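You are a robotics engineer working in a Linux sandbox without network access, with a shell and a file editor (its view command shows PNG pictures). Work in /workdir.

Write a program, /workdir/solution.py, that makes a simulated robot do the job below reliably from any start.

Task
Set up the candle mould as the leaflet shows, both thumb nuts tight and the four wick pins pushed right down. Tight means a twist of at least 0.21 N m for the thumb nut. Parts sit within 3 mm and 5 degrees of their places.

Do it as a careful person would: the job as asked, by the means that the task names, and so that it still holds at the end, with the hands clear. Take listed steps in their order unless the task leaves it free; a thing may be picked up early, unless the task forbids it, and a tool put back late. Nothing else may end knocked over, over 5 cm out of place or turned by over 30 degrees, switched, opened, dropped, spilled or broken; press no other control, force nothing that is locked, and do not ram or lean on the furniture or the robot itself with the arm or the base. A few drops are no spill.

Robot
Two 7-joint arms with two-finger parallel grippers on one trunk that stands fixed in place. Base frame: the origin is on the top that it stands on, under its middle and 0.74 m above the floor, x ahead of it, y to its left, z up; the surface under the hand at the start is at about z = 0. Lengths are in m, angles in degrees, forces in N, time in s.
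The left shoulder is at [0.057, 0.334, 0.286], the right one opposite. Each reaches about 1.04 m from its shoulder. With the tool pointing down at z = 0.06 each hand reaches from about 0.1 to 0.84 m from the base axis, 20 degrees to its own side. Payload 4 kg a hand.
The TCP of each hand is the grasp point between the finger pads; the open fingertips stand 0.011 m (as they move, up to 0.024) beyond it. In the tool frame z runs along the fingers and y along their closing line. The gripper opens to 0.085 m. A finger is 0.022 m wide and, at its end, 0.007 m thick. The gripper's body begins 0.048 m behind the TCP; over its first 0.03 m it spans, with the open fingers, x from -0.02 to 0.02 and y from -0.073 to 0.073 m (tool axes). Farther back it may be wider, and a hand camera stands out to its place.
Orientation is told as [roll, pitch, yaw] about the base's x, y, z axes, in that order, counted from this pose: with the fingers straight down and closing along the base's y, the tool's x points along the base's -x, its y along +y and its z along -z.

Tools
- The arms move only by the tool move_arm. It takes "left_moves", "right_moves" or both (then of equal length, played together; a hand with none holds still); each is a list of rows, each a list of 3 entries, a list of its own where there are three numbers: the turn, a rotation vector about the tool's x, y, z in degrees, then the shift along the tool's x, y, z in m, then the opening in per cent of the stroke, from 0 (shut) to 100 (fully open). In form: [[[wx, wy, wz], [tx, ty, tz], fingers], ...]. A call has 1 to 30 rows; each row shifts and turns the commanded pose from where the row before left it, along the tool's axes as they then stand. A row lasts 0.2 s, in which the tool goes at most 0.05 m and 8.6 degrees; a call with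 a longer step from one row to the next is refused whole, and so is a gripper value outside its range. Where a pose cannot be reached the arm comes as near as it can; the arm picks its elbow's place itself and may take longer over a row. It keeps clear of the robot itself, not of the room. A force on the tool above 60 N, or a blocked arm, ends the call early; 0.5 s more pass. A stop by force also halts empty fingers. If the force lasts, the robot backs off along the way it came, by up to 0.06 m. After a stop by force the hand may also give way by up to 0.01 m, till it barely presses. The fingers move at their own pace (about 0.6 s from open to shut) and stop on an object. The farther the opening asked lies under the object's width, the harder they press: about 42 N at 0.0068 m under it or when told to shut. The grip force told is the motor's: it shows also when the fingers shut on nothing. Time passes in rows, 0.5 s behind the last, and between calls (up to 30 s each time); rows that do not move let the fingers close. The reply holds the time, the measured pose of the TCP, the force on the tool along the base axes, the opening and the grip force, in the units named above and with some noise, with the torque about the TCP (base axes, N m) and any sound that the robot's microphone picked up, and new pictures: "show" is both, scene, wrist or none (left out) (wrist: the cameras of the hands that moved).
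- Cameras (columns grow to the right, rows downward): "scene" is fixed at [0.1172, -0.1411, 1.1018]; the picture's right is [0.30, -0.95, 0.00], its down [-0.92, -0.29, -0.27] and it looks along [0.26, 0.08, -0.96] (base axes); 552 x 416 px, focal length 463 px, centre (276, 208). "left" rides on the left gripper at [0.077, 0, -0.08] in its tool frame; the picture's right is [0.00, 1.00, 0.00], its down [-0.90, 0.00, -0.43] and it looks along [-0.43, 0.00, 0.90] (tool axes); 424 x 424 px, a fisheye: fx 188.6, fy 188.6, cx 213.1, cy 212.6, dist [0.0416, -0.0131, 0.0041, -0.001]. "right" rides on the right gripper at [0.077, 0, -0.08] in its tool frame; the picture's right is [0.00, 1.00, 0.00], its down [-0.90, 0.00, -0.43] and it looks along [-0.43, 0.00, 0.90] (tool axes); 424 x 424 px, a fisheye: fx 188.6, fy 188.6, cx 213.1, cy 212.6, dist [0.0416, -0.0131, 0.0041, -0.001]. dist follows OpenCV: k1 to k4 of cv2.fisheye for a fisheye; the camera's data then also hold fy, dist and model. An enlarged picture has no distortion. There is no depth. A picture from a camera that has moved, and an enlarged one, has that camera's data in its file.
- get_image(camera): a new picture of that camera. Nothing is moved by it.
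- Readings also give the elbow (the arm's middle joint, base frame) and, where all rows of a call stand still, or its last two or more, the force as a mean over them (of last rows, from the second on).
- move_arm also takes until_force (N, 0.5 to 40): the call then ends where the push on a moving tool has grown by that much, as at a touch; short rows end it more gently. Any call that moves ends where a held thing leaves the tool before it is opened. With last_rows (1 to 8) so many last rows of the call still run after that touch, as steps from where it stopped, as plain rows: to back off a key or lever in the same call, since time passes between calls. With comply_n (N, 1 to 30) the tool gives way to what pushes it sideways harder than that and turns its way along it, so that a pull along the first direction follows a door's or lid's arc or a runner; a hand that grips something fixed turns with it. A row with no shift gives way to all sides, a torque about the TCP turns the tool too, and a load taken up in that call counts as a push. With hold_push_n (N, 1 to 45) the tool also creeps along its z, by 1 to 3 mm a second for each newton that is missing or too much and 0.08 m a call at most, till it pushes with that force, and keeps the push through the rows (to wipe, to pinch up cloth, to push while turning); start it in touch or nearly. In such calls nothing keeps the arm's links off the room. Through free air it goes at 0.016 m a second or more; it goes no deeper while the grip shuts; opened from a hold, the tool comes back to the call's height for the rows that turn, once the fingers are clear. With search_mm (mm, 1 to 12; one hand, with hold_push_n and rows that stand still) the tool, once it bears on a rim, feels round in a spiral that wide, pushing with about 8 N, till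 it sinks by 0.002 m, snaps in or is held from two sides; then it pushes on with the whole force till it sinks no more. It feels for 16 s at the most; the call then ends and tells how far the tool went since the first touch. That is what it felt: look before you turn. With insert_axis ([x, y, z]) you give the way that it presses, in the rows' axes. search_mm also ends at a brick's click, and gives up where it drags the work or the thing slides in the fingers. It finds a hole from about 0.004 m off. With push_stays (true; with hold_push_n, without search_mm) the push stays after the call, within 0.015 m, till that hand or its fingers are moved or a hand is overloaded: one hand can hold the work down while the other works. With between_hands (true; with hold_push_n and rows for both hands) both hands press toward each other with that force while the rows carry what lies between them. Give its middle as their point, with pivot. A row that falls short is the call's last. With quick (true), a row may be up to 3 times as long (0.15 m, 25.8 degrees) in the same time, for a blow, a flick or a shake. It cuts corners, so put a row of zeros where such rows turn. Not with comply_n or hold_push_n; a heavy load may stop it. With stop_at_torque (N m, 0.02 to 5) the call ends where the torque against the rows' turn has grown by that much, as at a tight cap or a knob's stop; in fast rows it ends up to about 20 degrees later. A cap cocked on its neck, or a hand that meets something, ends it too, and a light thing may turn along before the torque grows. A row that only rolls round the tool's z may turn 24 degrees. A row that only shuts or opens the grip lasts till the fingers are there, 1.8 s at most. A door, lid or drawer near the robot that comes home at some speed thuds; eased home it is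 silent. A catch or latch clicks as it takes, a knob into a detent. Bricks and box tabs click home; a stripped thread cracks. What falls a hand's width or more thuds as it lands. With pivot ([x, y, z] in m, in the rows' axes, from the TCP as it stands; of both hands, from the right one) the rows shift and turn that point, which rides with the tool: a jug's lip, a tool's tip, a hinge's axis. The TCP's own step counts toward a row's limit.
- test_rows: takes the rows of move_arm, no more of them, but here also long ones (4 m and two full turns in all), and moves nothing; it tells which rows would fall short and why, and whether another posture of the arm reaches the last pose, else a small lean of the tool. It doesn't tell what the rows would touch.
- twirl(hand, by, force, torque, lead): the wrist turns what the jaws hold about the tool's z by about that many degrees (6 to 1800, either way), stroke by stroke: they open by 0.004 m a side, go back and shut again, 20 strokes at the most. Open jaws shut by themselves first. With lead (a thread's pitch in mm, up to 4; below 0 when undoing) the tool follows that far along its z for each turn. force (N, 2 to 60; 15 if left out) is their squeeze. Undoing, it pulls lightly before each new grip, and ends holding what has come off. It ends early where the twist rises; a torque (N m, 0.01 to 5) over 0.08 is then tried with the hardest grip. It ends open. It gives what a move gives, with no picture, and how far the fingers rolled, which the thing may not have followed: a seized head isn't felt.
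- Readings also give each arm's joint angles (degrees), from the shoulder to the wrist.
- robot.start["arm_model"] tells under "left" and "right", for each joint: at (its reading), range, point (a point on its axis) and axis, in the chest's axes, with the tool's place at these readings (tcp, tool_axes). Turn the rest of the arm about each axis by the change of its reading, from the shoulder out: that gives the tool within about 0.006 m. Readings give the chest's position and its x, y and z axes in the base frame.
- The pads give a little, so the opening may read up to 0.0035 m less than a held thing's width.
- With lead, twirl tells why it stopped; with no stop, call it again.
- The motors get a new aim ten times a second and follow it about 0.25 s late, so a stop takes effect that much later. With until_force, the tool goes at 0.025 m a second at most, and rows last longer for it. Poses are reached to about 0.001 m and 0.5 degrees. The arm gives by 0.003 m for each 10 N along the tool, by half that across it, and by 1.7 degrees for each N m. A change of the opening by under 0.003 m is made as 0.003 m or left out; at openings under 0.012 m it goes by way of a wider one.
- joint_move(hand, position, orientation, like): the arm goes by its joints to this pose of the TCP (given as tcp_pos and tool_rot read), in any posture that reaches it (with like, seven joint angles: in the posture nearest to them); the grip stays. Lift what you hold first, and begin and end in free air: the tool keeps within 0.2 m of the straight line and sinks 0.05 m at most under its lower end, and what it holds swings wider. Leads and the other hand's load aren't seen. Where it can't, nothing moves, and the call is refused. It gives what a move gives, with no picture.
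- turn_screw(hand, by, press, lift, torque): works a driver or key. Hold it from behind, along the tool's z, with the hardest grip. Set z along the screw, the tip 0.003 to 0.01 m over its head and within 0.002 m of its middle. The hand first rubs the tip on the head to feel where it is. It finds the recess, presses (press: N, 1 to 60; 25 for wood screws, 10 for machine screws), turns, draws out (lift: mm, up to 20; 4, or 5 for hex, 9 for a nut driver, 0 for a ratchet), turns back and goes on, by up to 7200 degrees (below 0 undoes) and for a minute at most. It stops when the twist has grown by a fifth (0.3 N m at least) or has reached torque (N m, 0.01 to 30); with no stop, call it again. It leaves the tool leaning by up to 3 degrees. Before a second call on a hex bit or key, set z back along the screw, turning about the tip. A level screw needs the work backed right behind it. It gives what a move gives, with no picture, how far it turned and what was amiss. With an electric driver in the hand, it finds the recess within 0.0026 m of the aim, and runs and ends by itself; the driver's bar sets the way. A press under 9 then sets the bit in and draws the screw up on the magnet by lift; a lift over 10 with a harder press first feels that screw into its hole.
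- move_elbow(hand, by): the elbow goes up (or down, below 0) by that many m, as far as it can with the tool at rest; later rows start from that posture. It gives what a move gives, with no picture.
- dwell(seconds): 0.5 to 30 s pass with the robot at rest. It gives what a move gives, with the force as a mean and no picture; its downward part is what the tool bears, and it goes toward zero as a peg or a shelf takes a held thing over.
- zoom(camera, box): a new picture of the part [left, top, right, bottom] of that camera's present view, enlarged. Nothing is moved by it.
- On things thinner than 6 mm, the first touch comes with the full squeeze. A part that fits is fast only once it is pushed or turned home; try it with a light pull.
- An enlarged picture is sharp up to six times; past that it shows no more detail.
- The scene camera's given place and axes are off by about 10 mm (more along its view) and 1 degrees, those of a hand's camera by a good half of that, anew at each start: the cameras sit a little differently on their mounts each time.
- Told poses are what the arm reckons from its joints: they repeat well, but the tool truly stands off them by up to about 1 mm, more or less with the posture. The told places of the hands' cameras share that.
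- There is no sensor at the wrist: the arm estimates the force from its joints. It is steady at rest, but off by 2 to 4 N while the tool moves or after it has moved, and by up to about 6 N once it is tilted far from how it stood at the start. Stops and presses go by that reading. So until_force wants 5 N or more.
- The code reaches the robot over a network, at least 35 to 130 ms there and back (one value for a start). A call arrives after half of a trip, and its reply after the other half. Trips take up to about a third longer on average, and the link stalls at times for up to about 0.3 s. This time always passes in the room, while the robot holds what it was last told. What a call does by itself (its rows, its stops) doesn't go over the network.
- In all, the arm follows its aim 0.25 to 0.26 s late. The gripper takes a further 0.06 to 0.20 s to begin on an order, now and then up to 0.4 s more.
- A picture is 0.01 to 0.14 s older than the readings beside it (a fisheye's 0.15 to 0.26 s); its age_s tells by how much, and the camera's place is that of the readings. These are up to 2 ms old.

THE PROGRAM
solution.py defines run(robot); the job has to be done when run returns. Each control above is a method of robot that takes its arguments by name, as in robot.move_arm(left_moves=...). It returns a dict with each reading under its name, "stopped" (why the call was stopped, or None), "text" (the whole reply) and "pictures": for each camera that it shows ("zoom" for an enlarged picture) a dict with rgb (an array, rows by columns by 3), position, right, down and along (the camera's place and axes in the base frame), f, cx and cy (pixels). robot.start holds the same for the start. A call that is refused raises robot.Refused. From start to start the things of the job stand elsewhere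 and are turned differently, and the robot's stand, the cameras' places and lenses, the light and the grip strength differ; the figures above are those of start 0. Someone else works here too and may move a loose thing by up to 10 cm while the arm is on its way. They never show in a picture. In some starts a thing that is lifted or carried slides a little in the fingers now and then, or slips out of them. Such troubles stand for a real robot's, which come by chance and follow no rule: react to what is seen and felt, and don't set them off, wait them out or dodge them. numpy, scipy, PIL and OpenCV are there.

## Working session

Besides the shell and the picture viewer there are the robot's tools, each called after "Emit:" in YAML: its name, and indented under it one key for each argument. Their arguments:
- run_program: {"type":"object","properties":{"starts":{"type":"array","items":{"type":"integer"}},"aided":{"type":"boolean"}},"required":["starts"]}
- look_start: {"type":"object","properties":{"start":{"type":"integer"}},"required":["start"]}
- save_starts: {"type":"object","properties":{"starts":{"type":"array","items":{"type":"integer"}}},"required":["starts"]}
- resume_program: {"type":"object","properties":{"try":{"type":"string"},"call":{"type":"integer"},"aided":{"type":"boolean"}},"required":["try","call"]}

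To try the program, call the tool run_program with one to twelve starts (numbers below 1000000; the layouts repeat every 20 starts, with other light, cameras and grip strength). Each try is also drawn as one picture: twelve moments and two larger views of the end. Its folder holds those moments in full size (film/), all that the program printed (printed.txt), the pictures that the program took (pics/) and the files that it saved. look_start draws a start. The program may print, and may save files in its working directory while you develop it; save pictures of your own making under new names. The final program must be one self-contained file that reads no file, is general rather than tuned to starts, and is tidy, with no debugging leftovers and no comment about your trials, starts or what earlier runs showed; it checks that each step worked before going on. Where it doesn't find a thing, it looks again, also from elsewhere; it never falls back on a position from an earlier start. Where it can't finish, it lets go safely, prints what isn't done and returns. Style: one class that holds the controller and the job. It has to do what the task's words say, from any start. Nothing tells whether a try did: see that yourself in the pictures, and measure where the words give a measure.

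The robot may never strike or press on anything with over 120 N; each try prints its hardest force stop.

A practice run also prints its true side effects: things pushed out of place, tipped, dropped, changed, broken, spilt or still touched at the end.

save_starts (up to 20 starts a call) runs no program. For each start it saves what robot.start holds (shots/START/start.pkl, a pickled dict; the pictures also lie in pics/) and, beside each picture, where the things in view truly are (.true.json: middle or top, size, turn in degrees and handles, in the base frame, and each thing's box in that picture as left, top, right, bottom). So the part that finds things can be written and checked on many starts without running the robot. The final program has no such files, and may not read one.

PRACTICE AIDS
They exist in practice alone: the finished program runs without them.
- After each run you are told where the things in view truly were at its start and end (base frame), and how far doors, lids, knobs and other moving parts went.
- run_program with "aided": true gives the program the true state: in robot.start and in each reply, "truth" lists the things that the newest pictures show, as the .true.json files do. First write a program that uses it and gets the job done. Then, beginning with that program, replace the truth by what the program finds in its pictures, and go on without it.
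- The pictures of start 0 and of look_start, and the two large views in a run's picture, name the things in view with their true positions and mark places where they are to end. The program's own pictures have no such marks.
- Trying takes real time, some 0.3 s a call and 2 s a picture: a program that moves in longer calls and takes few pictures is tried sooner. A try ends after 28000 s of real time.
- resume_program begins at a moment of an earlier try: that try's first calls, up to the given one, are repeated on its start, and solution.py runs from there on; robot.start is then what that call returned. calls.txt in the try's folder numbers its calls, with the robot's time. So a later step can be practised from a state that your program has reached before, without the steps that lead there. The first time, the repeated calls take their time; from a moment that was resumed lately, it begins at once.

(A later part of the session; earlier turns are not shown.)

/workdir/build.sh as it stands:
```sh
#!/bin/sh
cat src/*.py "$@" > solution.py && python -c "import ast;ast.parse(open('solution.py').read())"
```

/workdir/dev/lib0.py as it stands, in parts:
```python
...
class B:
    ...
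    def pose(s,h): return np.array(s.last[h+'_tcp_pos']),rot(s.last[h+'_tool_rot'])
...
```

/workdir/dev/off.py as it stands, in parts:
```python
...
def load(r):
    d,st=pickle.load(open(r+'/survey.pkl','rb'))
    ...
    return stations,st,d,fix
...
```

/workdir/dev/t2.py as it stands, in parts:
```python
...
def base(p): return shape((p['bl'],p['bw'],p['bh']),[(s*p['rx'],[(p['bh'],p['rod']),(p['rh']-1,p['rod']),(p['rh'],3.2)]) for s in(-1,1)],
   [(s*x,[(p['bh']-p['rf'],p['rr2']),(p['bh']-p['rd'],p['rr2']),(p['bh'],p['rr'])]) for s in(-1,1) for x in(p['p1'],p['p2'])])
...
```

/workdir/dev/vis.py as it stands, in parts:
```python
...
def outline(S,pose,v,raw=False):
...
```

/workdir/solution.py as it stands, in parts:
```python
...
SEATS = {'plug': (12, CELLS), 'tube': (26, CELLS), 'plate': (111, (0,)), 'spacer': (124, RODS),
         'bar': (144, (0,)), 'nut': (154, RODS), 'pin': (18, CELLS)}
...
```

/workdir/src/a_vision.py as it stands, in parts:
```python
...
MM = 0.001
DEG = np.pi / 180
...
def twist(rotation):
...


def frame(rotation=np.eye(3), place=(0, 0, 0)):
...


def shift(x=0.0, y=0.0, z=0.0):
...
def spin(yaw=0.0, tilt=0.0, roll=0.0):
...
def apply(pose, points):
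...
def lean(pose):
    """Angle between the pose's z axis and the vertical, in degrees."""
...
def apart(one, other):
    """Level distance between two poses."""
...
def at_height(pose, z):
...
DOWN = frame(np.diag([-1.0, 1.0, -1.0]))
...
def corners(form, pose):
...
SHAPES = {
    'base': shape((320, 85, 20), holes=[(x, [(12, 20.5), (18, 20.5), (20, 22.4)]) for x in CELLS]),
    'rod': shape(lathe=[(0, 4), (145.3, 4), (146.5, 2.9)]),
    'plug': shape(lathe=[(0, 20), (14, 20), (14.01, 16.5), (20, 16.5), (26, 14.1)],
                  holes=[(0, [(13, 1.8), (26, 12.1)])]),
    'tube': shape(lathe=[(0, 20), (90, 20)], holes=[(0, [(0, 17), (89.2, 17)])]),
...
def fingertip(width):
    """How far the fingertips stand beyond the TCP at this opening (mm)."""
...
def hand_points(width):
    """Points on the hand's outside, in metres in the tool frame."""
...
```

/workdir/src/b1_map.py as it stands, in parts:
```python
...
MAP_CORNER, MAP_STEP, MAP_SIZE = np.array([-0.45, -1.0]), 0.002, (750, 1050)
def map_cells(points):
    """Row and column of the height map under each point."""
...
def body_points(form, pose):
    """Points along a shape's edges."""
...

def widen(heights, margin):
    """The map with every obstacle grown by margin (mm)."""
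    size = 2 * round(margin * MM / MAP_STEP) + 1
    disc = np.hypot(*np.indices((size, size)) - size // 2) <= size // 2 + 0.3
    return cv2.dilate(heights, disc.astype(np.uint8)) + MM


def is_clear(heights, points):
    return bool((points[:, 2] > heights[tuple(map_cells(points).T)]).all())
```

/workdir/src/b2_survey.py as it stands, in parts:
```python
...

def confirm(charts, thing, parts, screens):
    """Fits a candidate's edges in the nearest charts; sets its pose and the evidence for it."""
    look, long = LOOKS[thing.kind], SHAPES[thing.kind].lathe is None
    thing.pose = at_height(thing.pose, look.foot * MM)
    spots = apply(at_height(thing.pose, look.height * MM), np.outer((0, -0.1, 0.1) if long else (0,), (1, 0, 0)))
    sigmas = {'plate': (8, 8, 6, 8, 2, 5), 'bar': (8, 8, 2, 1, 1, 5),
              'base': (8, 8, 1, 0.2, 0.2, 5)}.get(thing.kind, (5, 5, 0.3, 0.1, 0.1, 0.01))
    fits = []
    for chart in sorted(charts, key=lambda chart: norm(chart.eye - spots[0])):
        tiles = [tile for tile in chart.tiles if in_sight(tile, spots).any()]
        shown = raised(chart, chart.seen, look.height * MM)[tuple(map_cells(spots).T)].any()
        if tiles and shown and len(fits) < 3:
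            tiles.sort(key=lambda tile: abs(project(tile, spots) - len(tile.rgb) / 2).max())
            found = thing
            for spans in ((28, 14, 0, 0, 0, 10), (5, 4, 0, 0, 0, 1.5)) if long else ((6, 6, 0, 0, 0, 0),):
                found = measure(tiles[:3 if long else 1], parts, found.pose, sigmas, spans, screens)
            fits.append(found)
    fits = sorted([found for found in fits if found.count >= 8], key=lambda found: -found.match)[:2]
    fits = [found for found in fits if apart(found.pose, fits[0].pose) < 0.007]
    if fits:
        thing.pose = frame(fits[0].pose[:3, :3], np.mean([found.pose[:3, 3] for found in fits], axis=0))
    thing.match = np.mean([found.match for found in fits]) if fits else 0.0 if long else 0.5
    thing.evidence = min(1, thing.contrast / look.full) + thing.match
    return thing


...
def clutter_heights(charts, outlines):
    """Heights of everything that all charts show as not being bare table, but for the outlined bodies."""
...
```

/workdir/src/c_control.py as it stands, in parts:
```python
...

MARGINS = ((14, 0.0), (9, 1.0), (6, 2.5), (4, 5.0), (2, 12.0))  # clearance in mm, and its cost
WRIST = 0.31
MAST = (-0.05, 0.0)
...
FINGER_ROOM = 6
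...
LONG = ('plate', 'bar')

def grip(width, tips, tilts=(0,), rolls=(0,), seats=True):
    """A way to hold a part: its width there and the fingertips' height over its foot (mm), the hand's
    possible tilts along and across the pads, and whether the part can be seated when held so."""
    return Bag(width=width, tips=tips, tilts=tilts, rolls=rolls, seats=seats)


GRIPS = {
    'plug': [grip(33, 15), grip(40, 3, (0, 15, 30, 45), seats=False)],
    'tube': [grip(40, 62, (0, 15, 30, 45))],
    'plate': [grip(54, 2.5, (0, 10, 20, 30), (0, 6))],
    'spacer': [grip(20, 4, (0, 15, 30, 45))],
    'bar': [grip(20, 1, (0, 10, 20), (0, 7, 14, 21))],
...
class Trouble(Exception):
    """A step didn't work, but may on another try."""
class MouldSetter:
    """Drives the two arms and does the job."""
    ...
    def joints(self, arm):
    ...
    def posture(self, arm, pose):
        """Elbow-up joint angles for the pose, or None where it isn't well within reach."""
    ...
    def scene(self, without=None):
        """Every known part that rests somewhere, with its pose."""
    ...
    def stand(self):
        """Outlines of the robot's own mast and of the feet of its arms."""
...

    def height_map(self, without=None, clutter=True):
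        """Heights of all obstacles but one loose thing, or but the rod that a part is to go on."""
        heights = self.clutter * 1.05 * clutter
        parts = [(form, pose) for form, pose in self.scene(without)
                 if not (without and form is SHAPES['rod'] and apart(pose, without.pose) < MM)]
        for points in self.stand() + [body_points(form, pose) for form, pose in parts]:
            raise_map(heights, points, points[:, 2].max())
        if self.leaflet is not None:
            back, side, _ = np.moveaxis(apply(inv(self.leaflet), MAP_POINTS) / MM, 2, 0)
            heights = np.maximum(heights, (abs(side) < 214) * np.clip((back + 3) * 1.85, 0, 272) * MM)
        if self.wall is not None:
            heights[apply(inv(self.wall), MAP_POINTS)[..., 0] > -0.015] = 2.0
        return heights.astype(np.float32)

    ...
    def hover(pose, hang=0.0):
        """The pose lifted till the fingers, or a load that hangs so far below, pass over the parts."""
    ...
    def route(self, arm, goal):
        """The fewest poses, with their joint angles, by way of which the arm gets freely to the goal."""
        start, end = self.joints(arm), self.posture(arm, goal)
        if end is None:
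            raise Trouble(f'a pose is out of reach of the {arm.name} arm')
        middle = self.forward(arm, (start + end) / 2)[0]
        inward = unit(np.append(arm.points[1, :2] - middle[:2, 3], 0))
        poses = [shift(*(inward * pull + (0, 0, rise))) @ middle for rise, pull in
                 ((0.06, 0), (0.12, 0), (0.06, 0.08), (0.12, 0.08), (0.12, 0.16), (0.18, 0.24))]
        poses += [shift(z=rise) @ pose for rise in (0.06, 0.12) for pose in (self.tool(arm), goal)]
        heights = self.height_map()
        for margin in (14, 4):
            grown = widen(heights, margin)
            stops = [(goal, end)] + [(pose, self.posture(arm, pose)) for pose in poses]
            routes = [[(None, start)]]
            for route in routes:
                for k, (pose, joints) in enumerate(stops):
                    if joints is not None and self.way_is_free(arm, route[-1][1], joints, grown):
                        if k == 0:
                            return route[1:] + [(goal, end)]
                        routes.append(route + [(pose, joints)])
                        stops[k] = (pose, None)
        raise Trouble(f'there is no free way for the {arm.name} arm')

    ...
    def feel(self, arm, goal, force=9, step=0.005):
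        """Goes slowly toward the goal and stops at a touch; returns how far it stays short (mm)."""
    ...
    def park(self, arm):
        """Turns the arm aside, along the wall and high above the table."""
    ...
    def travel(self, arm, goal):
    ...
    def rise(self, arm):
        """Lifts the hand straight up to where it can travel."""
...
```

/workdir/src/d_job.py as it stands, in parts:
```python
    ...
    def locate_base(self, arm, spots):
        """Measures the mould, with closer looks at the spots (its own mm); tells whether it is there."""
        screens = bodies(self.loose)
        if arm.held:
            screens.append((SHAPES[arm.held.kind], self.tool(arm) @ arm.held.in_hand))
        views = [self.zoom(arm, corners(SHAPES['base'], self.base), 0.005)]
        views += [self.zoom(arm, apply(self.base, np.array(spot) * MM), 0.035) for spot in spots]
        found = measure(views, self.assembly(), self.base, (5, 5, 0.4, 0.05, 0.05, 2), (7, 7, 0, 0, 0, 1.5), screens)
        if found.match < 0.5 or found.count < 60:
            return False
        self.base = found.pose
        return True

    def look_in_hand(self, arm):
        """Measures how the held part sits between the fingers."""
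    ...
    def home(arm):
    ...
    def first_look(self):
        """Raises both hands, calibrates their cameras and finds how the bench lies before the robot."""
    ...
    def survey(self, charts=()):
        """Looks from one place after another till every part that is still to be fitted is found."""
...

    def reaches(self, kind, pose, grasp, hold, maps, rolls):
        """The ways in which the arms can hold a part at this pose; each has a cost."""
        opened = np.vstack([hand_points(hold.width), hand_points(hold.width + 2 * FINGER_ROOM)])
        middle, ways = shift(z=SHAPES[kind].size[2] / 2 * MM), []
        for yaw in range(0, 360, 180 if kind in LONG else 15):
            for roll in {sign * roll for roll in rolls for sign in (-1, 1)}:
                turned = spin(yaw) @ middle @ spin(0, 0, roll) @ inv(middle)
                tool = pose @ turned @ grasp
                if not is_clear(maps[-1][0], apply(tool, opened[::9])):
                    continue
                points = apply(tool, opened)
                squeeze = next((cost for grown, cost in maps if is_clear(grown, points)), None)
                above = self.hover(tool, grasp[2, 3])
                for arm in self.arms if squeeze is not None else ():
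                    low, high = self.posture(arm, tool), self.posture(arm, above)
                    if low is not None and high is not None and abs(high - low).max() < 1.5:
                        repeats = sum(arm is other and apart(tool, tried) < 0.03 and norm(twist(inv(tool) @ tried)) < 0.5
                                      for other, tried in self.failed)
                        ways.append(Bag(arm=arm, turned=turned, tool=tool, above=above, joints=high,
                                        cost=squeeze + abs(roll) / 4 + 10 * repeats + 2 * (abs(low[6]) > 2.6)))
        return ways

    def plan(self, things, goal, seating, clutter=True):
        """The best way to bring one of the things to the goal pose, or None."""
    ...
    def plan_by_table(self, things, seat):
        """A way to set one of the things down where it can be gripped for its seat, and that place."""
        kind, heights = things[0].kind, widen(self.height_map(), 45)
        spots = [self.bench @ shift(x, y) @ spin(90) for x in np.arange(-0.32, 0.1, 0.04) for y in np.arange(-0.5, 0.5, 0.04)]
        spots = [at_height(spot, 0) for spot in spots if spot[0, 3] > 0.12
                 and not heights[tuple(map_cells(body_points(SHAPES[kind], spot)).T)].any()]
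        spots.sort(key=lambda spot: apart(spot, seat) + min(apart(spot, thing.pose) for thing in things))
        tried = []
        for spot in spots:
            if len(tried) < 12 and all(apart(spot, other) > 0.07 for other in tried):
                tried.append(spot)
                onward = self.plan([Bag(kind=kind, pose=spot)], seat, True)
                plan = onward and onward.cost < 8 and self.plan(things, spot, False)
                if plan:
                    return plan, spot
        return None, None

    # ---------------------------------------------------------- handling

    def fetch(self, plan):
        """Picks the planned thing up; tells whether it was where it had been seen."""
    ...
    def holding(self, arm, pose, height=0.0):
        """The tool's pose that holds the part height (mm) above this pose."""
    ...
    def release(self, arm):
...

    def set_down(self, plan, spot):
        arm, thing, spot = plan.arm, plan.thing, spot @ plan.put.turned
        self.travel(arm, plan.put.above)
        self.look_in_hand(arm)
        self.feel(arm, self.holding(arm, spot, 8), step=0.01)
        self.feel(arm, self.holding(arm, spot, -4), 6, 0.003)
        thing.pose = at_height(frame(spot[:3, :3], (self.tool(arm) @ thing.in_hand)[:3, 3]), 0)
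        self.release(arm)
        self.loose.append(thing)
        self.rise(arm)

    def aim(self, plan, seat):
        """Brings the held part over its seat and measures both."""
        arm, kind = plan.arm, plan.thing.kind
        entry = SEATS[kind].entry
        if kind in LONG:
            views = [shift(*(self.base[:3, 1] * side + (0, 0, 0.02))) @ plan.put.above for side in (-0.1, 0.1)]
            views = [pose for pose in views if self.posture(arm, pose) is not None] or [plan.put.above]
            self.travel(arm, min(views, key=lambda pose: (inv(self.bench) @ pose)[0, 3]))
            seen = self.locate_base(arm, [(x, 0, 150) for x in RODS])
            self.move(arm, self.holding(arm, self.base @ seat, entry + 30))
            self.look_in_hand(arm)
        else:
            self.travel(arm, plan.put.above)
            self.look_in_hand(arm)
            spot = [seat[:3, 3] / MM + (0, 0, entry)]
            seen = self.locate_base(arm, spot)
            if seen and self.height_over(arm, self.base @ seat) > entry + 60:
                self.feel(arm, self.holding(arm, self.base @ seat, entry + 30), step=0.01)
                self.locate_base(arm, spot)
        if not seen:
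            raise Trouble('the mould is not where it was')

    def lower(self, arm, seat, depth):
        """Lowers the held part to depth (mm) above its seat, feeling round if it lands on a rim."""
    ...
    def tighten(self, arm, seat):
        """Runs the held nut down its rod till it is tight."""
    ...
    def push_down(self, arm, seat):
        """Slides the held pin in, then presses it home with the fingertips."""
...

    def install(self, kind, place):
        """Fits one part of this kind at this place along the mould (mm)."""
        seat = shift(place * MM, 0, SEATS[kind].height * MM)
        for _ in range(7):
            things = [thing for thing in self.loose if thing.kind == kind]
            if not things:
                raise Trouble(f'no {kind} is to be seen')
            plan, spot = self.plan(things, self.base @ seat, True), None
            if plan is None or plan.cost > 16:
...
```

```bash
cd /workdir && sed -i 's/and not heights\[tuple(map_cells(body_points(SHAPES\[kind\], spot)).T)\].any()\]/and is_clear(heights, body_points(SHAPES[kind], at_height(spot, 0.002)))]/' src/d_job.py && cat > dev/t15.py <<'E'
# why does a pick fail: python dev/t15.py NN kind x y
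import os,pickle,glob,time,sys
exec(''.join(open('src/'+f).read() for f in sorted(os.listdir('src'))))
NAMES={'silicone plug':'plug','mould tube':'tube','wick pin':'pin','pouring plate':'plate','pin guide bar':'bar','spacer':'spacer','mould base':'base','thumb nut':'nut'}
def setup(n):
    C,st=pickle.load(open('/tmp/chart_'+n+'.pkl','rb'))
    class R: start=st
    s=MouldSetter(R); known,s.leaflet,s.wall=pickle.load(open('/tmp/found_'+n+'.pkl','rb'))
    T=[Bag(kind=NAMES[t['name']],pose=shift(t['centre'][0],t['centre'][1],t['foot_top_z'][0])@spin(t['yaw'])) for t in st['truth'] if t['name'] in NAMES]
    known=[t for t in known if t.kind not in('pin','plug','tube') ]+[t for t in T if t.kind in('pin','plug','tube') or t.kind=='plate' and n=='29']
    s.base=known[0].pose; s.loose=known[1:]; s.bench=frame(s.wall[:3,:3],[t for t in known if t.kind=='bar'][0].pose[:3,3]*(1,1,0))
    s.clutter=clutter_heights(C,[body_points(f,p) for f,p in s.scene()]+s.stand()+[body_points(LEAFLET,s.leaflet)])
    for pin in [t for t in known if t.kind=='pin']:
        rack = norm(MAP_POINTS[..., :2] - pin.pose[:2, 3], axis=2) < 0.05; s.clutter[rack] = np.minimum(s.clutter[rack], 0.07)
    return s,C
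def pic(s,C,x,y,R=90):
    h=s.height_map(); r,c=map_cells(np.array([x,y,0]))
    a=cv2.applyColorMap(np.uint8(np.clip(h/0.3,0,1)**.5*255),cv2.COLORMAP_JET); a[s.clutter>0]=a[s.clutter>0]//2+100
    ch=min(C,key=lambda k:norm(k.eye[:2]-(x,y))); l=ch.colours
    g=np.uint8(np.clip(np.dstack([l['light']+2*l['blue'],l['light']+l['yellow'],l['light']+2*l['red']+l['yellow']])*90+128,0,255)*ch.seen[...,None])
    return np.vstack([cv2.resize(im[r-R:r+R,c-R:c+R][::-1,::-1],(280,280),interpolation=cv2.INTER_NEAREST) for im in(a,g)])
if __name__=='__main__':
    ims=[]
    for spec in sys.argv[1:]:
        n,x,y=spec.split(','); s,C=setup(n); ims.append(pic(s,C,float(x),float(y)))
    cv2.imwrite('v/a.png',np.hstack(ims))
E
python dev/t15.py 20,0.19,-0.21 34,0.44,-0.31 36,0.63,0.28 39,0.67,-0.33 24,0.11,-0.24
```

```text
(no output)
```

View /workdir/v/a.png

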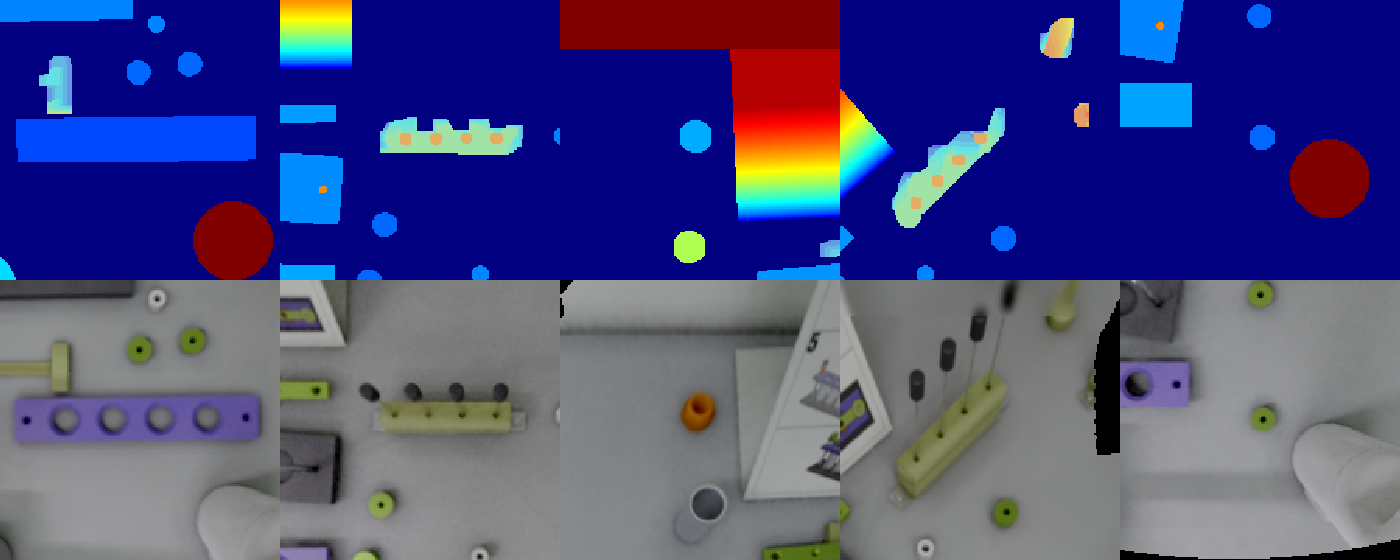

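```bash
cd /workdir && python - <<'E'
p='src/b2_survey.py'; s=open(p).read()
s=s.replace("'base': (8, 8, 1, 0.2, 0.2, 5)}","'base': (8, 8, 0.3, 0.002, 0.002, 5)}")
open(p,'w').write(s)
p='src/d_job.py'; s=open(p).read()
s=s.replace("(5, 5, 0.4, 0.05, 0.05, 2)","(5, 5, 0.2, 0.002, 0.002, 2)")
open(p,'w').write(s)
E
cat > dev/t14.py <<'E'
import sys
exec(open('dev/t15.py').read().split("if __name__")[0])
np.set_printoptions(precision=2,suppress=True)
ALL='20 21 24 29 34 35 36 37 38 39 13 t7'.split()
for n in (ALL[int(sys.argv[1])::2] if len(sys.argv[1])==1 else sys.argv[1:]):
    s,C=setup(n); s.base=shift(*s.base[:2,3])@spin(np.degrees(np.arctan2(s.base[1,0],s.base[0,0])))
    out=n; t0=time.time(); J={a.name:s.posture(a,s.home(a)) for a in s.arms}; s.joints=lambda a:J[a.name]
    for kind,S in SEATS.items():
        out+=' | '+kind[:3]
        for x in S.places:
            seat=shift(x*MM,0,S.height*MM); things=[t for t in s.loose if t.kind==kind]
            p=s.plan(things,s.base@seat,True); tag=''
            if p is None: p,spot=s.plan_by_table(things,s.base@seat); tag='T'
            if p is None: p=s.plan(things,s.base@seat,True,False); tag='C'
            if p is None: out+=f' NONE{things[0].pose[:2,3]}'; th=things[0]
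            else: out+=f" {tag}{p.arm.name[0]}{p.cost:.0f}"+(f"/{lean(p.grasp@DOWN):.0f}" if lean(p.grasp@DOWN)>1 else '')+(f"{p.thing.pose[:2,3]}" if tag=='C' or p.cost>11 else ''); th=p.thing; J[p.arm.name]=p.put.joints
            s.loose=[t for t in s.loose if t is not th]; s.built.append((kind,seat))
    print(out,f'{time.time()-t0:.0f}s',flush=True)
E
(python dev/t14.py 0 > /tmp/o0 2>&1 &  python dev/t14.py 1 > /tmp/o1 2>&1; wait; cat /tmp/o0 /tmp/o1)
```

```text
20 | plu r6 l1 r1 Tr3/15 | tub r0 l0 l0 l0 | pla NONE[ 0.19 -0.21] | spa l3/15 Cr3/15[0.3  0.04] | bar l5 | nut l0 l1 | pin r0 r0 r1 r1 51s
24 | plu r5 l1 l0 r6 | tub r0 l1 l4/15 Tl22/45[0.17 0.36] | pla r2 | spa r3 r21/45[0.08 0.03] | bar l14/10[0.38 0.  ] | nut l2 Tl4/15 | pin r1 r1 r1 r1 21s
34 | plu r5 l1 l1 r6 | tub l0 l0 l0 r4/15 | pla r1 | spa l4/15 Cr1[ 0.44 -0.49] | bar r5 | nut l1 l1 | pin r0 r0 r1 r1 39s
36 | plu l5 r1 Tl4/15 Tl4/15 | tub r1 l1 l0 r4/15 | pla l4 | spa r1 Cr1[ 0.43 -0.42] | bar r0 | nut l0 Tl4/15 | pin r0 r0 r1 r1 45s
38 | plu l5 l1 l2 Tr4/15 | tub l1 l1 l3/15 l12/30[0.16 0.41] | pla l4 | spa r1 l5/15 | bar l0 | nut l0 l3 | pin r1 r0 r0 r1 17s
13 | plu r5 l1 l1 Tr8/15 | tub l1 l1 l1 l3/15 | pla l1 | spa l0 r1 | bar NONE[0.47 0.05] | nut r1 r12[ 0.5  -0.16] | pin r0 r0 r0 r1 24s
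21 | plu l6 r1 l1 l6 | tub r0 l0 l0 l0 | pla Cl3[ 0.21 -0.09] | spa r3/15 l7/30 | bar NONE[ 0.47 -0.05] | nut l0 r1 | pin r1 r0 r1 r1 28s
29 | plu l6 l1 l0 Tr7/15 | tub l1 l1 l1 l1 | pla l4/10 | spa r0 l12/45[0.27 0.45] | bar l1 | nut r1 Tl5/15 | pin l1 l0 l0 l1 31s
35 | plu l5 l1 l1 Tr7/30 | tub l0 l1 l1 l1 | pla l5 | spa r0 r4/15 | bar l0 | nut l0 l1 | pin r0 r0 r0 r1 19s
37 | plu r6 r1 l3 Tr3/15 | tub l1 l1 l2 Cl12/30[0.15 0.36] | pla l3 | spa r1 l10/30 | bar r12[0.38 0.  ] | nut l1 l1 | pin r0 r0 r1 r1 38s
39 | plu r5 l0 l0 l5 | tub l0 r0 l2 r2 | pla r2 | spa r0 Cl3/15[ 0.26 -0.12] | bar r16[ 0.44 -0.05] | nut r0 r1 | pin r0 r0 r1 r4/15 42s
t7 | plu l6 l0 r1 Tl6/15 | tub r0 l0 l1 l1 | pla Cr1[ 0.24 -0.12] | spa r9/15 l9/30 | bar l5 | nut Tl3/15 Tl8/30 | pin r0 r0 r1 r1 26s
```

```bash
cd /workdir && python dev/t15.py 20,0.3,0.04 34,0.44,-0.49 36,0.43,-0.42 21,0.21,-0.09 39,0.26,-0.12 && cp v/a.png /tmp/a1.png && python dev/t15.py t7,0.24,-0.12 37,0.15,0.36 24,0.17,0.36 24,0.08,0.03 29,0.27,0.45 && python -c "
import cv2,numpy as np
cv2.imwrite('v/a.png',np.vstack([cv2.imread('/tmp/a1.png'),cv2.imread('v/a.png')]))"
```

```text
(no output)
```

View /workdir/v/a.png

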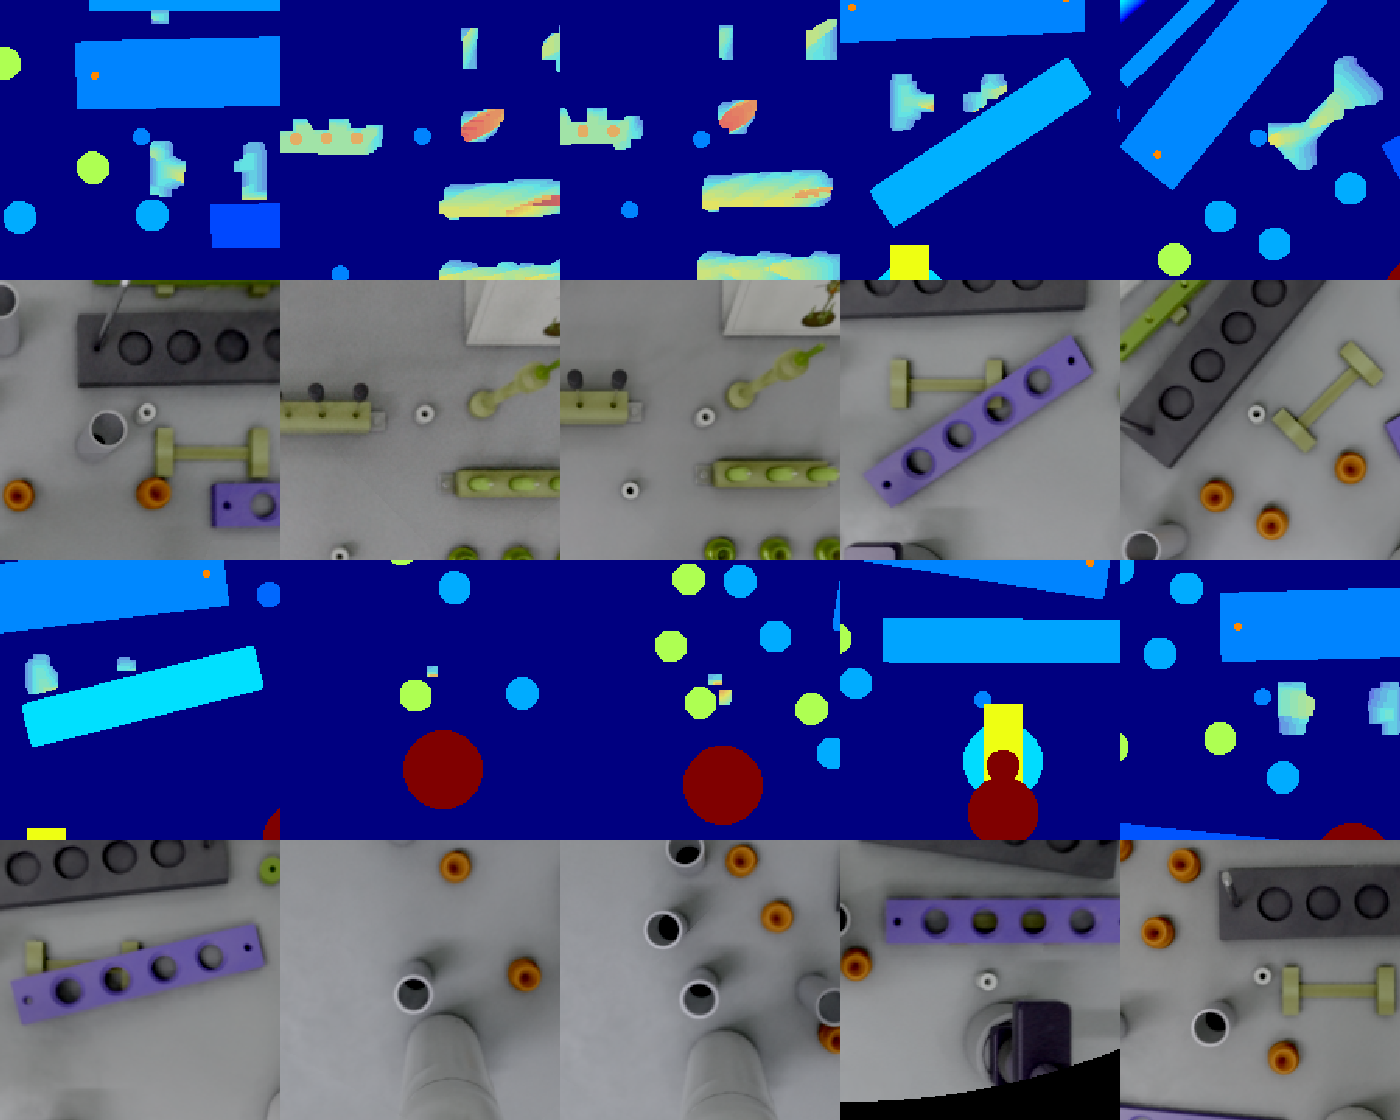

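```bash
cd /workdir && python - <<'E'
p='src/b1_map.py'; s=open(p).read()
a=s.index('def widen'); b=s.index('def is_clear')
s=s[:a]+'''def widen(heights, margin):
    """The map with every obstacle grown by margin (mm), or shrunk if that is below 0."""
    size = 2 * round(abs(margin) * MM / MAP_STEP) + 1
    disc = np.uint8(np.hypot(*np.indices((size, size)) - size // 2) <= size // 2 + 0.3)
    return (cv2.dilate if margin > 0 else cv2.erode)(heights, disc)


'''+s[b:]
s=s.replace("return bool((points[:, 2] > heights[tuple(map_cells(points).T)]).all())","return bool((points[:, 2] > heights[tuple(map_cells(points).T)] - MM / 2).all())")
open(p,'w').write(s)

p='src/b2_survey.py'; s=open(p).read()
s=s.replace('''        thing.pose = frame(fits[0].pose[:3, :3], np.mean([found.pose[:3, 3] for found in fits], axis=0))
''','''        middle = np.mean([found.pose[:3, 3] for found in fits], axis=0)
        thing.pose = above_table(thing.kind, frame(fits[0].pose[:3, :3], middle))
''')
s=s.replace('''def confirm(''','''def above_table(kind, pose):
    """The pose, lifted where the part would reach into the table."""
    return shift(z=max(0, -corners(SHAPES[kind], pose)[:, 2].min())) @ pose


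def confirm(''')
open(p,'w').write(s)

p='src/c_control.py'; s=open(p).read()
s=s.replace('''MARGINS = ((14, 0.0), (9, 1.0), (6, 2.5), (4, 5.0), (2, 12.0))  # clearance in mm, and its cost
''','''# Clearances in mm with their costs: from measured things, and from the generous outlines of the rest.
MARGINS = ((14, 0.0), (9, 1.0), (6, 2.5), (4, 5.0), (2, 12.0))
CLUTTER_MARGINS = ((12, 0.0), (6, 1.0), (2, 2.5), (-2, 5.0), (-6, 9.0), (-10, 15.0), (-16, 25.0))
''')
s=s.replace('''    def height_map(self, without=None, clutter=True):
        """Heights of all obstacles but one loose thing, or but the rod that a part is to go on."""
        heights = self.clutter * 1.05 * clutter
''','''    def height_map(self, without=None):
        """Heights of all measured things but a loose one, or but the rod that a part is to go on."""
        heights = np.zeros(MAP_SIZE, np.float32)
''')
s=s.replace("heights = self.height_map()\n","heights = np.maximum(self.height_map(), self.clutter)\n")
s=s.replace("'tube': [grip(40, 62, (0, 15, 30, 45))]","'tube': [grip(40, 62, (0, 15, 30, 45, 60))]").replace("grip(20, 4, (0, 15, 30, 45))]","grip(20, 4, (0, 15, 30, 45, 60))]")
open(p,'w').write(s)

p='src/d_job.py'; s=open(p).read()
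a=s.index('    def reaches('); b=s.index('    # ---------------------------------------------------------- handling')
s=s[:a]+'''    def reaches(self, kind, pose, grasp, hold, ladders, rolls):
        """The ways in which the arms can hold a part at this pose; each has a cost."""
        opened = np.vstack([hand_points(hold.width), hand_points(hold.width + 2 * FINGER_ROOM)])
        middle, ways = shift(z=SHAPES[kind].size[2] / 2 * MM), []
        for yaw in range(0, 360, 180 if kind in LONG else 10):
            for roll in {sign * roll for roll in rolls for sign in (-1, 1)}:
                turned = spin(yaw) @ middle @ spin(0, 0, roll) @ inv(middle)
                tool = pose @ turned @ grasp
                if not all(is_clear(ladder[-1][0], apply(tool, opened[::9])) for ladder in ladders):
                    continue
                above = self.hover(tool, grasp[2, 3])
                postures = [(arm, self.posture(arm, tool), self.posture(arm, above)) for arm in self.arms]
                postures = [(arm, low, high) for arm, low, high in postures
                            if low is not None and high is not None and abs(high - low).max() < 1.5]
                points = apply(tool, opened if postures else opened[:1])
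                squeeze = sum(next((cost for grown, cost in ladder if is_clear(grown, points)), np.inf)
                              for ladder in ladders)
                for arm, low, high in postures if squeeze < np.inf else ():
                    repeats = sum(arm is other and apart(tool, tried) < 0.03 and norm(twist(inv(tool) @ tried)) < 0.4
                                  for other, tried in self.failed)
                    ways.append(Bag(arm=arm, turned=turned, tool=tool, above=above, joints=high,
                                    cost=squeeze + abs(roll) / 4 + 10 * repeats + 2 * (abs(low[6]) > 2.6)))
        return ways

    def ladders(self, thing):
        """Maps of the obstacles round a thing, ever less grown, each with the cost of needing it."""
        return [[(widen(heights, margin), cost) for margin, cost in margins]
                for heights, margins in ((self.height_map(thing), MARGINS), (self.clutter, CLUTTER_MARGINS))]

    def plan(self, things, goal, seating):
        """The best way to bring one of the things to the goal pose, or None."""
        kind, best = things[0].kind, None
        around_goal, around_things = self.ladders(Bag(pose=goal)), [self.ladders(thing) for thing in things]
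        holds = [(tilt, hold) for hold in GRIPS[kind] if hold.seats or not seating for tilt in hold.tilts]
        for size, hold in sorted(holds, key=lambda pair: pair[0]):
            if best and best.cost < size / 5 + 2:
                break
            for tilt in {size, -size}:
                grasp = (shift(z=(hold.tips + 11 * np.sin(size * DEG)) * MM) @ spin(0, tilt) @ DOWN
                         @ shift(z=-fingertip(hold.width) * MM))
                puts = self.reaches(kind, goal, grasp, hold, around_goal, (0,))
                for thing, around in zip(things, around_things) if puts else ():
                    for pick in self.reaches(kind, thing.pose, grasp, hold, around, hold.rolls):
                        arm = pick.arm
                        approach = abs(pick.joints - self.joints(arm)).max() / 3 + 0.7 * arm.parked
                        for put in (put for put in puts if put.arm is arm):
                            cost = size / 5 + pick.cost + put.cost + approach + abs(put.joints - pick.joints).max() / 3
                            cost += abs(put.joints[6]) * (kind == 'nut')
                            if best is None or cost < best.cost:
                                best = Bag(cost=cost, arm=arm, thing=thing, hold=hold, grasp=grasp, pick=pick,
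                                           put=put, spot=None if seating else goal)
        return best

    def plan_by_table(self, things, seat):
        """A way to set one of the things down where it can be gripped for its seat, or None."""
        kind = things[0].kind
        heights = widen(np.maximum(self.height_map(), self.clutter), 70 if kind in LONG else 45)
        spots = [at_height(self.bench @ shift(x, y) @ spin(yaw), 0) for yaw in ((90, 45, 135, 0) if kind in LONG else (0,))
                 for x in np.arange(-0.32, 0.1, 0.04) for y in np.arange(-0.5, 0.5, 0.04)]
        spots = [spot for spot in spots for outline in [body_points(SHAPES[kind], spot)[::5]]
                 if outline[:, 0].min() > 0.1 and is_clear(heights, outline)]
        spots.sort(key=lambda spot: apart(spot, seat) + min(apart(spot, thing.pose) for thing in things))
        tried, plans = [], []
        for spot in spots:
            if len(tried) < 12 and len(plans) < 3 and all(apart(spot, other) > 0.07 for other in tried):
                tried.append(spot)
                onward = self.plan([Bag(kind=kind, pose=spot)], seat, True)
                plan = onward and onward.cost < 8 and self.plan(things, spot, False)
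                if plan:
                    plan.cost += onward.cost + 5
                    plans.append(plan)
        return min(plans, key=lambda plan: plan.cost, default=None)

    def choose(self, things, seat):
        """The best plan toward the seat: straight there, or by way of the table."""
        plans = [self.plan(things, seat, True)]
        if plans[0] is None or plans[0].cost > 14:
            plans.append(self.plan_by_table(things, seat))
        if not any(plans):
            raise Trouble(f'no {things[0].kind} can be reached')
        return min(filter(None, plans), key=lambda plan: plan.cost)

'''+s[b:]
open(p,'w').write(s)
s=open('dev/t14.py').read()
a=s.index("            p=s.plan("); b=s.index("            if p is None: out+=")
s=s[:a]+'''            try: p=s.choose(things,s.base@seat); tag='T'*(p.spot is not None)
            except Trouble: p=None
'''+s[b:]
s=s.replace("    out=n;","    for t in s.loose: t.pose=above_table(t.kind,t.pose)\n    out=n;")
open('dev/t14.py','w').write(s)
E
(python dev/t14.py 0 > /tmp/o0 2>&1 &  python dev/t14.py 1 > /tmp/o1 2>&1; wait; cat /tmp/o0 /tmp/o1)
```

```text
20 | plu r5 r0 l1 Tr14/15[0.23 0.36] | tub l0 r0 l0 l0 | pla l1 | spa l3 l13/15[0.3  0.04] | bar r5 | nut l0 l1 | pin r0 r0 r1 r1 45s
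24 | plu l6 r1 r1 l6 | tub r0 l1 l4/15 r16/30[0.17 0.36] | pla l2 | spa r2 r18/30[0.08 0.03] | bar l14/10[0.38 0.  ] | nut l2 Tl10/15 | pin r0 r1 r1 r1 65s
34 | plu r5 l1 l1 r6 | tub l0 l0 l0 r4/15 | pla r1 | spa l4/15 r12[ 0.44 -0.49] | bar r5 | nut r0 l1 | pin r1 r0 r1 r1 34s
36 | plu l5 r0 Tr9/15 NONE[0.63 0.28] | tub l1 l1 r1 r4/15 | pla l4 | spa r1 r13/30[ 0.43 -0.42] | bar l0 | nut l0 Tl10/15 | pin r0 r0 r1 r1 50s
38 | plu l5 l1 l1 Tr15/15[0.15 0.28] | tub l1 l1 l3/15 l7/30 | pla l4 | spa r2 l4 | bar l0 | nut l0 l3 | pin r0 r0 r0 r1 34s
13 | plu r5 l1 l1 Tr15/15[0.18 0.35] | tub l1 l1 l1 l3/15 | pla l1 | spa l0 r1 | bar NONE[0.47 0.05] | nut r0 r4 | pin r0 r0 r0 r1 36s
21 | plu l6 r1 l1 l6 | tub r0 l0 l0 l0 | pla l7 | spa r3/15 l7/30 | bar NONE[ 0.47 -0.05] | nut l0 r1 | pin r1 r0 r1 r1 44s
29 | plu l6 l1 l0 Tl25/45[0.17 0.42] | tub l1 l1 l1 l1 | pla l4/10 | spa r0 l11/30[0.27 0.45] | bar l1 | nut r1 Tr8 | pin l0 l0 l0 l1 51s
35 | plu l5 l1 l1 Tr18/15[0.09 0.25] | tub l0 l1 l1 l1 | pla l5 | spa r0 r4/15 | bar l0 | nut l0 l0 | pin r0 r0 r0 r1 36s
37 | plu r6 r1 l3 Tr14/15[0.29 0.32] | tub l1 l1 r2 r12/30[0.15 0.36] | pla r3 | spa r1 l8/30 | bar r12[0.38 0.  ] | nut l1 l1 | pin r0 r0 r1 r1 33s
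39 | plu r5 l0 l0 l5 | tub l0 r0 l1 r2 | pla r2 | spa r0 l19/15[ 0.26 -0.12] | bar r13/20[ 0.44 -0.05] | nut r1 r1 | pin r0 r0 r1 r4/15 36s
t7 | plu l6 l0 r1 Tr14/15[0.3  0.36] | tub r0 l0 l0 l0 | pla r10 | spa l8/30 r9/15 | bar l5 | nut r5 Tl9/15 | pin r1 r0 r1 r1 40s
```

```bash
cd /workdir && python - <<'E'
p='src/d_job.py'; s=open(p).read()
s=s.replace("plan = onward and onward.cost < 8 and self.plan","plan = onward and onward.pick.cost < 4 and self.plan")
a=s.index('    def set_down('); b=s.index('    def aim(')
s=s[:a]+'''    def set_down(self, plan):
        arm, thing, spot = plan.arm, plan.thing, plan.spot @ plan.put.turned
        self.travel(arm, plan.put.above)
        self.look_in_hand(arm)
        self.feel(arm, self.holding(arm, spot, 8), step=0.01)
        self.feel(arm, self.holding(arm, spot, -4), 6, 0.003)
        pose = self.tool(arm) @ thing.in_hand
        thing.pose = shift(*pose[:2, 3]) @ spin(np.arctan2(pose[1, 0], pose[0, 0]) / DEG)
        self.release(arm)
        self.loose.append(thing)
        self.rise(arm)

'''+s[b:]
a=s.index('    def install(')
s=s[:a]+'''    def free_bar(self):
        """Moves the bar to an open place if the stack on the base would shut it in."""
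        bars = [thing for thing in self.loose if thing.kind == 'bar']
        seat, built = self.base @ seat_pose('bar', 0), self.built
        self.built = [(kind, seat_pose(kind, place)) for kind in ('tube', 'plate', 'spacer') for place in SEATS[kind].places]
        plan = bars and self.plan(bars, seat, True)
        self.built = built
        if bars and (plan is None or plan.pick.cost > 9):
            plan = self.plan_by_table(bars, seat)
            if plan and self.fetch(plan):
                self.set_down(plan)

    def install(self, kind, place):
        """Fits one part of this kind at this place along the mould (mm)."""
        seat = seat_pose(kind, place)
        for _ in range(7):
            things = [thing for thing in self.loose if thing.kind == kind]
            if not things:
                raise Trouble(f'no {kind} is to be seen')
            plan = self.choose(things, self.base @ seat)
            arm = plan.arm
            try:
                if not self.fetch(plan):
                    self.rise(arm)
                    self.survey()
                    continue
            except Trouble:
                self.rise(arm)
                continue
            if plan.spot is not None:
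                self.set_down(plan)
                continue
            turned = seat @ plan.put.turned
            self.aim(plan, turned)
            if kind == 'nut':
                self.tighten(arm, turned)
            elif kind == 'pin':
                self.push_down(arm, turned)
            else:
                self.lower(arm, turned, 2.5)
                self.release(arm)
            self.built.append((kind, seat))
            self.rise(arm)
            return
        raise Trouble(f'a {kind} could not be fitted')

    def work(self):
        try:
            self.survey(self.first_look())
            for kind, seat in SEATS.items():
                if kind == 'tube':
                    self.free_bar()
                for place in seat.places:
                    self.install(kind, place)
            for arm in self.arms:
                self.park(arm)
        except Trouble as trouble:
            print('Not done:', trouble)


def run(robot):
    MouldSetter(robot).work()
'''
open(p,'w').write(s)
p='src/c_control.py'; s=open(p).read()
s=s.replace('''def grip(width''','''def seat_pose(kind, place):
    return shift(place * MM, 0, SEATS[kind].height * MM)


def grip(width''')
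open(p,'w').write(s)
E
sh build.sh dev/tail.py
```

```text
(no output)
```

Emit:
run_program:
  starts: [100,101,113]
  aided: true

```text
start 100: the program ran to its end; ended at 167 s after 116 calls; force stops 0; side effects: none; picture: runs/012_start100/film.png
truly, at the start (base frame, m): mould base middle [0.385, -0.04, 0.083], turned -89.0 degrees; silicone plug middle [0.203, 0.024, 0.013], turned 124.0 degrees; mould tube middle [0.264, 0.1, 0.045], turned 3.0 degrees; wick pin middle [0.441, -0.292, 0.084], turned -90.0 degrees; silicone plug middle [0.2, 0.194, 0.013], turned 34.0 degrees; mould tube middle [0.398, 0.214, 0.045], turned 1.0 degrees; wick pin middle [0.441, -0.331, 0.084], turned -90.0 degrees; silicone plug middle [0.232, 0.36, 0.013], turned 62.0 degrees; mould tube middle [0.573, 0.207, 0.045], turned 45.0 degrees; wick pin middle [0.442, -0.37, 0.084], turned -90.0 degrees; silicone plug middle [0.385, 0.374, 0.013], turned -57.0 degrees; mould tube middle [0.302, 0.265, 0.045], turned -175.0 degrees; wick pin middle [0.442, -0.409, 0.084], turned -90.0 degrees; pouring plate middle [0.19, -0.206, 0.007], turned -89.0 degrees; pin guide bar middle [0.475, -0.05, 0.017], turned -90.0 degrees; spacer middle [0.338, -0.231, 0.01], turned 49.0 degrees
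truly, at the end (base frame, m): mould base middle [0.385, -0.04, 0.083], turned -89.0 degrees; silicone plug middle [0.203, 0.024, 0.013], turned 124.0 degrees; mould tube middle [0.264, 0.1, 0.045], turned 3.0 degrees; wick pin middle [0.441, -0.292, 0.084], turned -90.0 degrees; silicone plug middle [0.2, 0.194, 0.013], turned 34.0 degrees; mould tube middle [0.398, 0.214, 0.045], turned 1.0 degrees; wick pin middle [0.441, -0.331, 0.084], turned -90.0 degrees; silicone plug middle [0.232, 0.36, 0.013], turned 62.0 degrees; mould tube middle [0.573, 0.207, 0.045], turned 45.0 degrees; wick pin middle [0.442, -0.37, 0.084], turned -90.0 degrees; silicone plug middle [0.385, 0.374, 0.013], turned -57.0 degrees; mould tube middle [0.302, 0.265, 0.045], turned -175.0 degrees; wick pin middle [0.442, -0.409, 0.084], turned -90.0 degrees; pouring plate middle [0.19, -0.206, 0.007], turned -89.0 degrees; pin guide bar middle [0.475, -0.05, 0.017], turned -90.0 degrees; spacer middle [0.338, -0.231, 0.01], turned 49.0 degrees
Not done: the base is not to be seen
built 0

start 101: the program ran to its end; ended at 165 s after 116 calls; force stops 0; side effects: none; picture: runs/012_start101/film.png
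truly, at the start (base frame, m): mould base middle [0.387, -0.062, 0.083], turned -88.0 degrees; silicone plug middle [0.383, 0.383, 0.013], turned 94.0 degrees; mould tube middle [0.273, 0.217, 0.045], turned -89.0 degrees; wick pin middle [0.441, -0.292, 0.084], turned -90.0 degrees; silicone plug middle [0.394, 0.318, 0.013], turned -171.0 degrees; mould tube middle [0.387, 0.207, 0.045], turned -31.0 degrees; wick pin middle [0.441, -0.331, 0.084], turned -90.0 degrees; silicone plug middle [0.312, 0.312, 0.013], turned -167.0 degrees; mould tube middle [0.484, 0.234, 0.045], turned 26.0 degrees; wick pin middle [0.442, -0.37, 0.084], turned -90.0 degrees; silicone plug middle [0.052, 0.115, 0.013], turned 81.0 degrees; mould tube middle [0.267, 0.135, 0.045], turned 60.0 degrees; wick pin middle [0.442, -0.409, 0.084], turned -90.0 degrees; pouring plate middle [0.207, -0.092, 0.014], turned -56.0 degrees; pin guide bar middle [0.475, -0.05, 0.017], turned -90.0 degrees; spacer middle [0.387, -0.348, 0.01], turned -136.0 degrees
truly, at the end (base frame, m): mould base middle [0.387, -0.062, 0.083], turned -88.0 degrees; silicone plug middle [0.383, 0.383, 0.013], turned 94.0 degrees; mould tube middle [0.273, 0.217, 0.045], turned -89.0 degrees; wick pin middle [0.441, -0.292, 0.084], turned -90.0 degrees; silicone plug middle [0.394, 0.318, 0.013], turned -171.0 degrees; mould tube middle [0.387, 0.207, 0.045], turned -31.0 degrees; wick pin middle [0.441, -0.331, 0.084], turned -90.0 degrees; silicone plug middle [0.312, 0.312, 0.013], turned -167.0 degrees; mould tube middle [0.484, 0.234, 0.045], turned 26.0 degrees; wick pin middle [0.442, -0.37, 0.084], turned -90.0 degrees; silicone plug middle [0.052, 0.115, 0.013], turned 81.0 degrees; mould tube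 middle [0.267, 0.135, 0.045], turned 60.0 degrees; wick pin middle [0.442, -0.409, 0.084], turned -90.0 degrees; pouring plate middle [0.207, -0.092, 0.014], turned -56.0 degrees; pin guide bar middle [0.475, -0.05, 0.017], turned -90.0 degrees; spacer middle [0.387, -0.348, 0.01], turned -136.0 degrees
Not done: the base is not to be seen
built 0

start 113: the program ran to its end; ended at 166 s after 116 calls; force stops 0; side effects: none; picture: runs/012_start113/film.png
truly, at the start (base frame, m): mould base middle [0.392, 0.076, 0.083], turned -92.0 degrees; silicone plug middle [0.17, 0.105, 0.013], turned 102.0 degrees; mould tube middle [0.378, 0.389, 0.045], turned 7.0 degrees; wick pin middle [0.441, -0.192, 0.084], turned -90.0 degrees; silicone plug middle [0.182, 0.35, 0.013], turned -161.0 degrees; mould tube middle [0.532, 0.417, 0.045], turned 14.0 degrees; wick pin middle [0.441, -0.231, 0.084], turned -90.0 degrees; silicone plug middle [0.305, 0.463, 0.013], turned 166.0 degrees; mould tube middle [0.268, 0.334, 0.045], turned 105.0 degrees; wick pin middle [0.441, -0.27, 0.084], turned -90.0 degrees; silicone plug middle [0.345, 0.316, 0.013], turned -99.0 degrees; mould tube middle [0.45, 0.455, 0.045], turned 122.0 degrees; wick pin middle [0.442, -0.309, 0.084], turned -90.0 degrees; pouring plate middle [0.255, 0.05, 0.019], turned -90.0 degrees; pin guide bar middle [0.469, 0.053, 0.017], turned -91.0 degrees; spacer middle [0.343, -0.335, 0.01], turned -42.0 degrees
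truly, at the end (base frame, m): mould base middle [0.392, 0.076, 0.083], turned -92.0 degrees; silicone plug middle [0.17, 0.105, 0.013], turned 102.0 degrees; mould tube middle [0.378, 0.389, 0.045], turned 7.0 degrees; wick pin middle [0.441, -0.192, 0.084], turned -90.0 degrees; silicone plug middle [0.182, 0.35, 0.013], turned -161.0 degrees; mould tube middle [0.532, 0.417, 0.045], turned 14.0 degrees; wick pin middle [0.441, -0.231, 0.084], turned -90.0 degrees; silicone plug middle [0.305, 0.463, 0.013], turned 166.0 degrees; mould tube middle [0.268, 0.334, 0.045], turned 105.0 degrees; wick pin middle [0.441, -0.27, 0.084], turned -90.0 degrees; silicone plug middle [0.345, 0.316, 0.013], turned -99.0 degrees; mould tube middle [0.45, 0.455, 0.045], turned 122.0 degrees; wick pin middle [0.442, -0.309, 0.084], turned -90.0 degrees; pouring plate middle [0.255, 0.05, 0.019], turned -90.0 degrees; pin guide bar middle [0.469, 0.053, 0.017], turned -91.0 degrees; spacer middle [0.343, -0.335, 0.01], turned -42.0 degrees
Not done: the base is not to be seen
built 0
```

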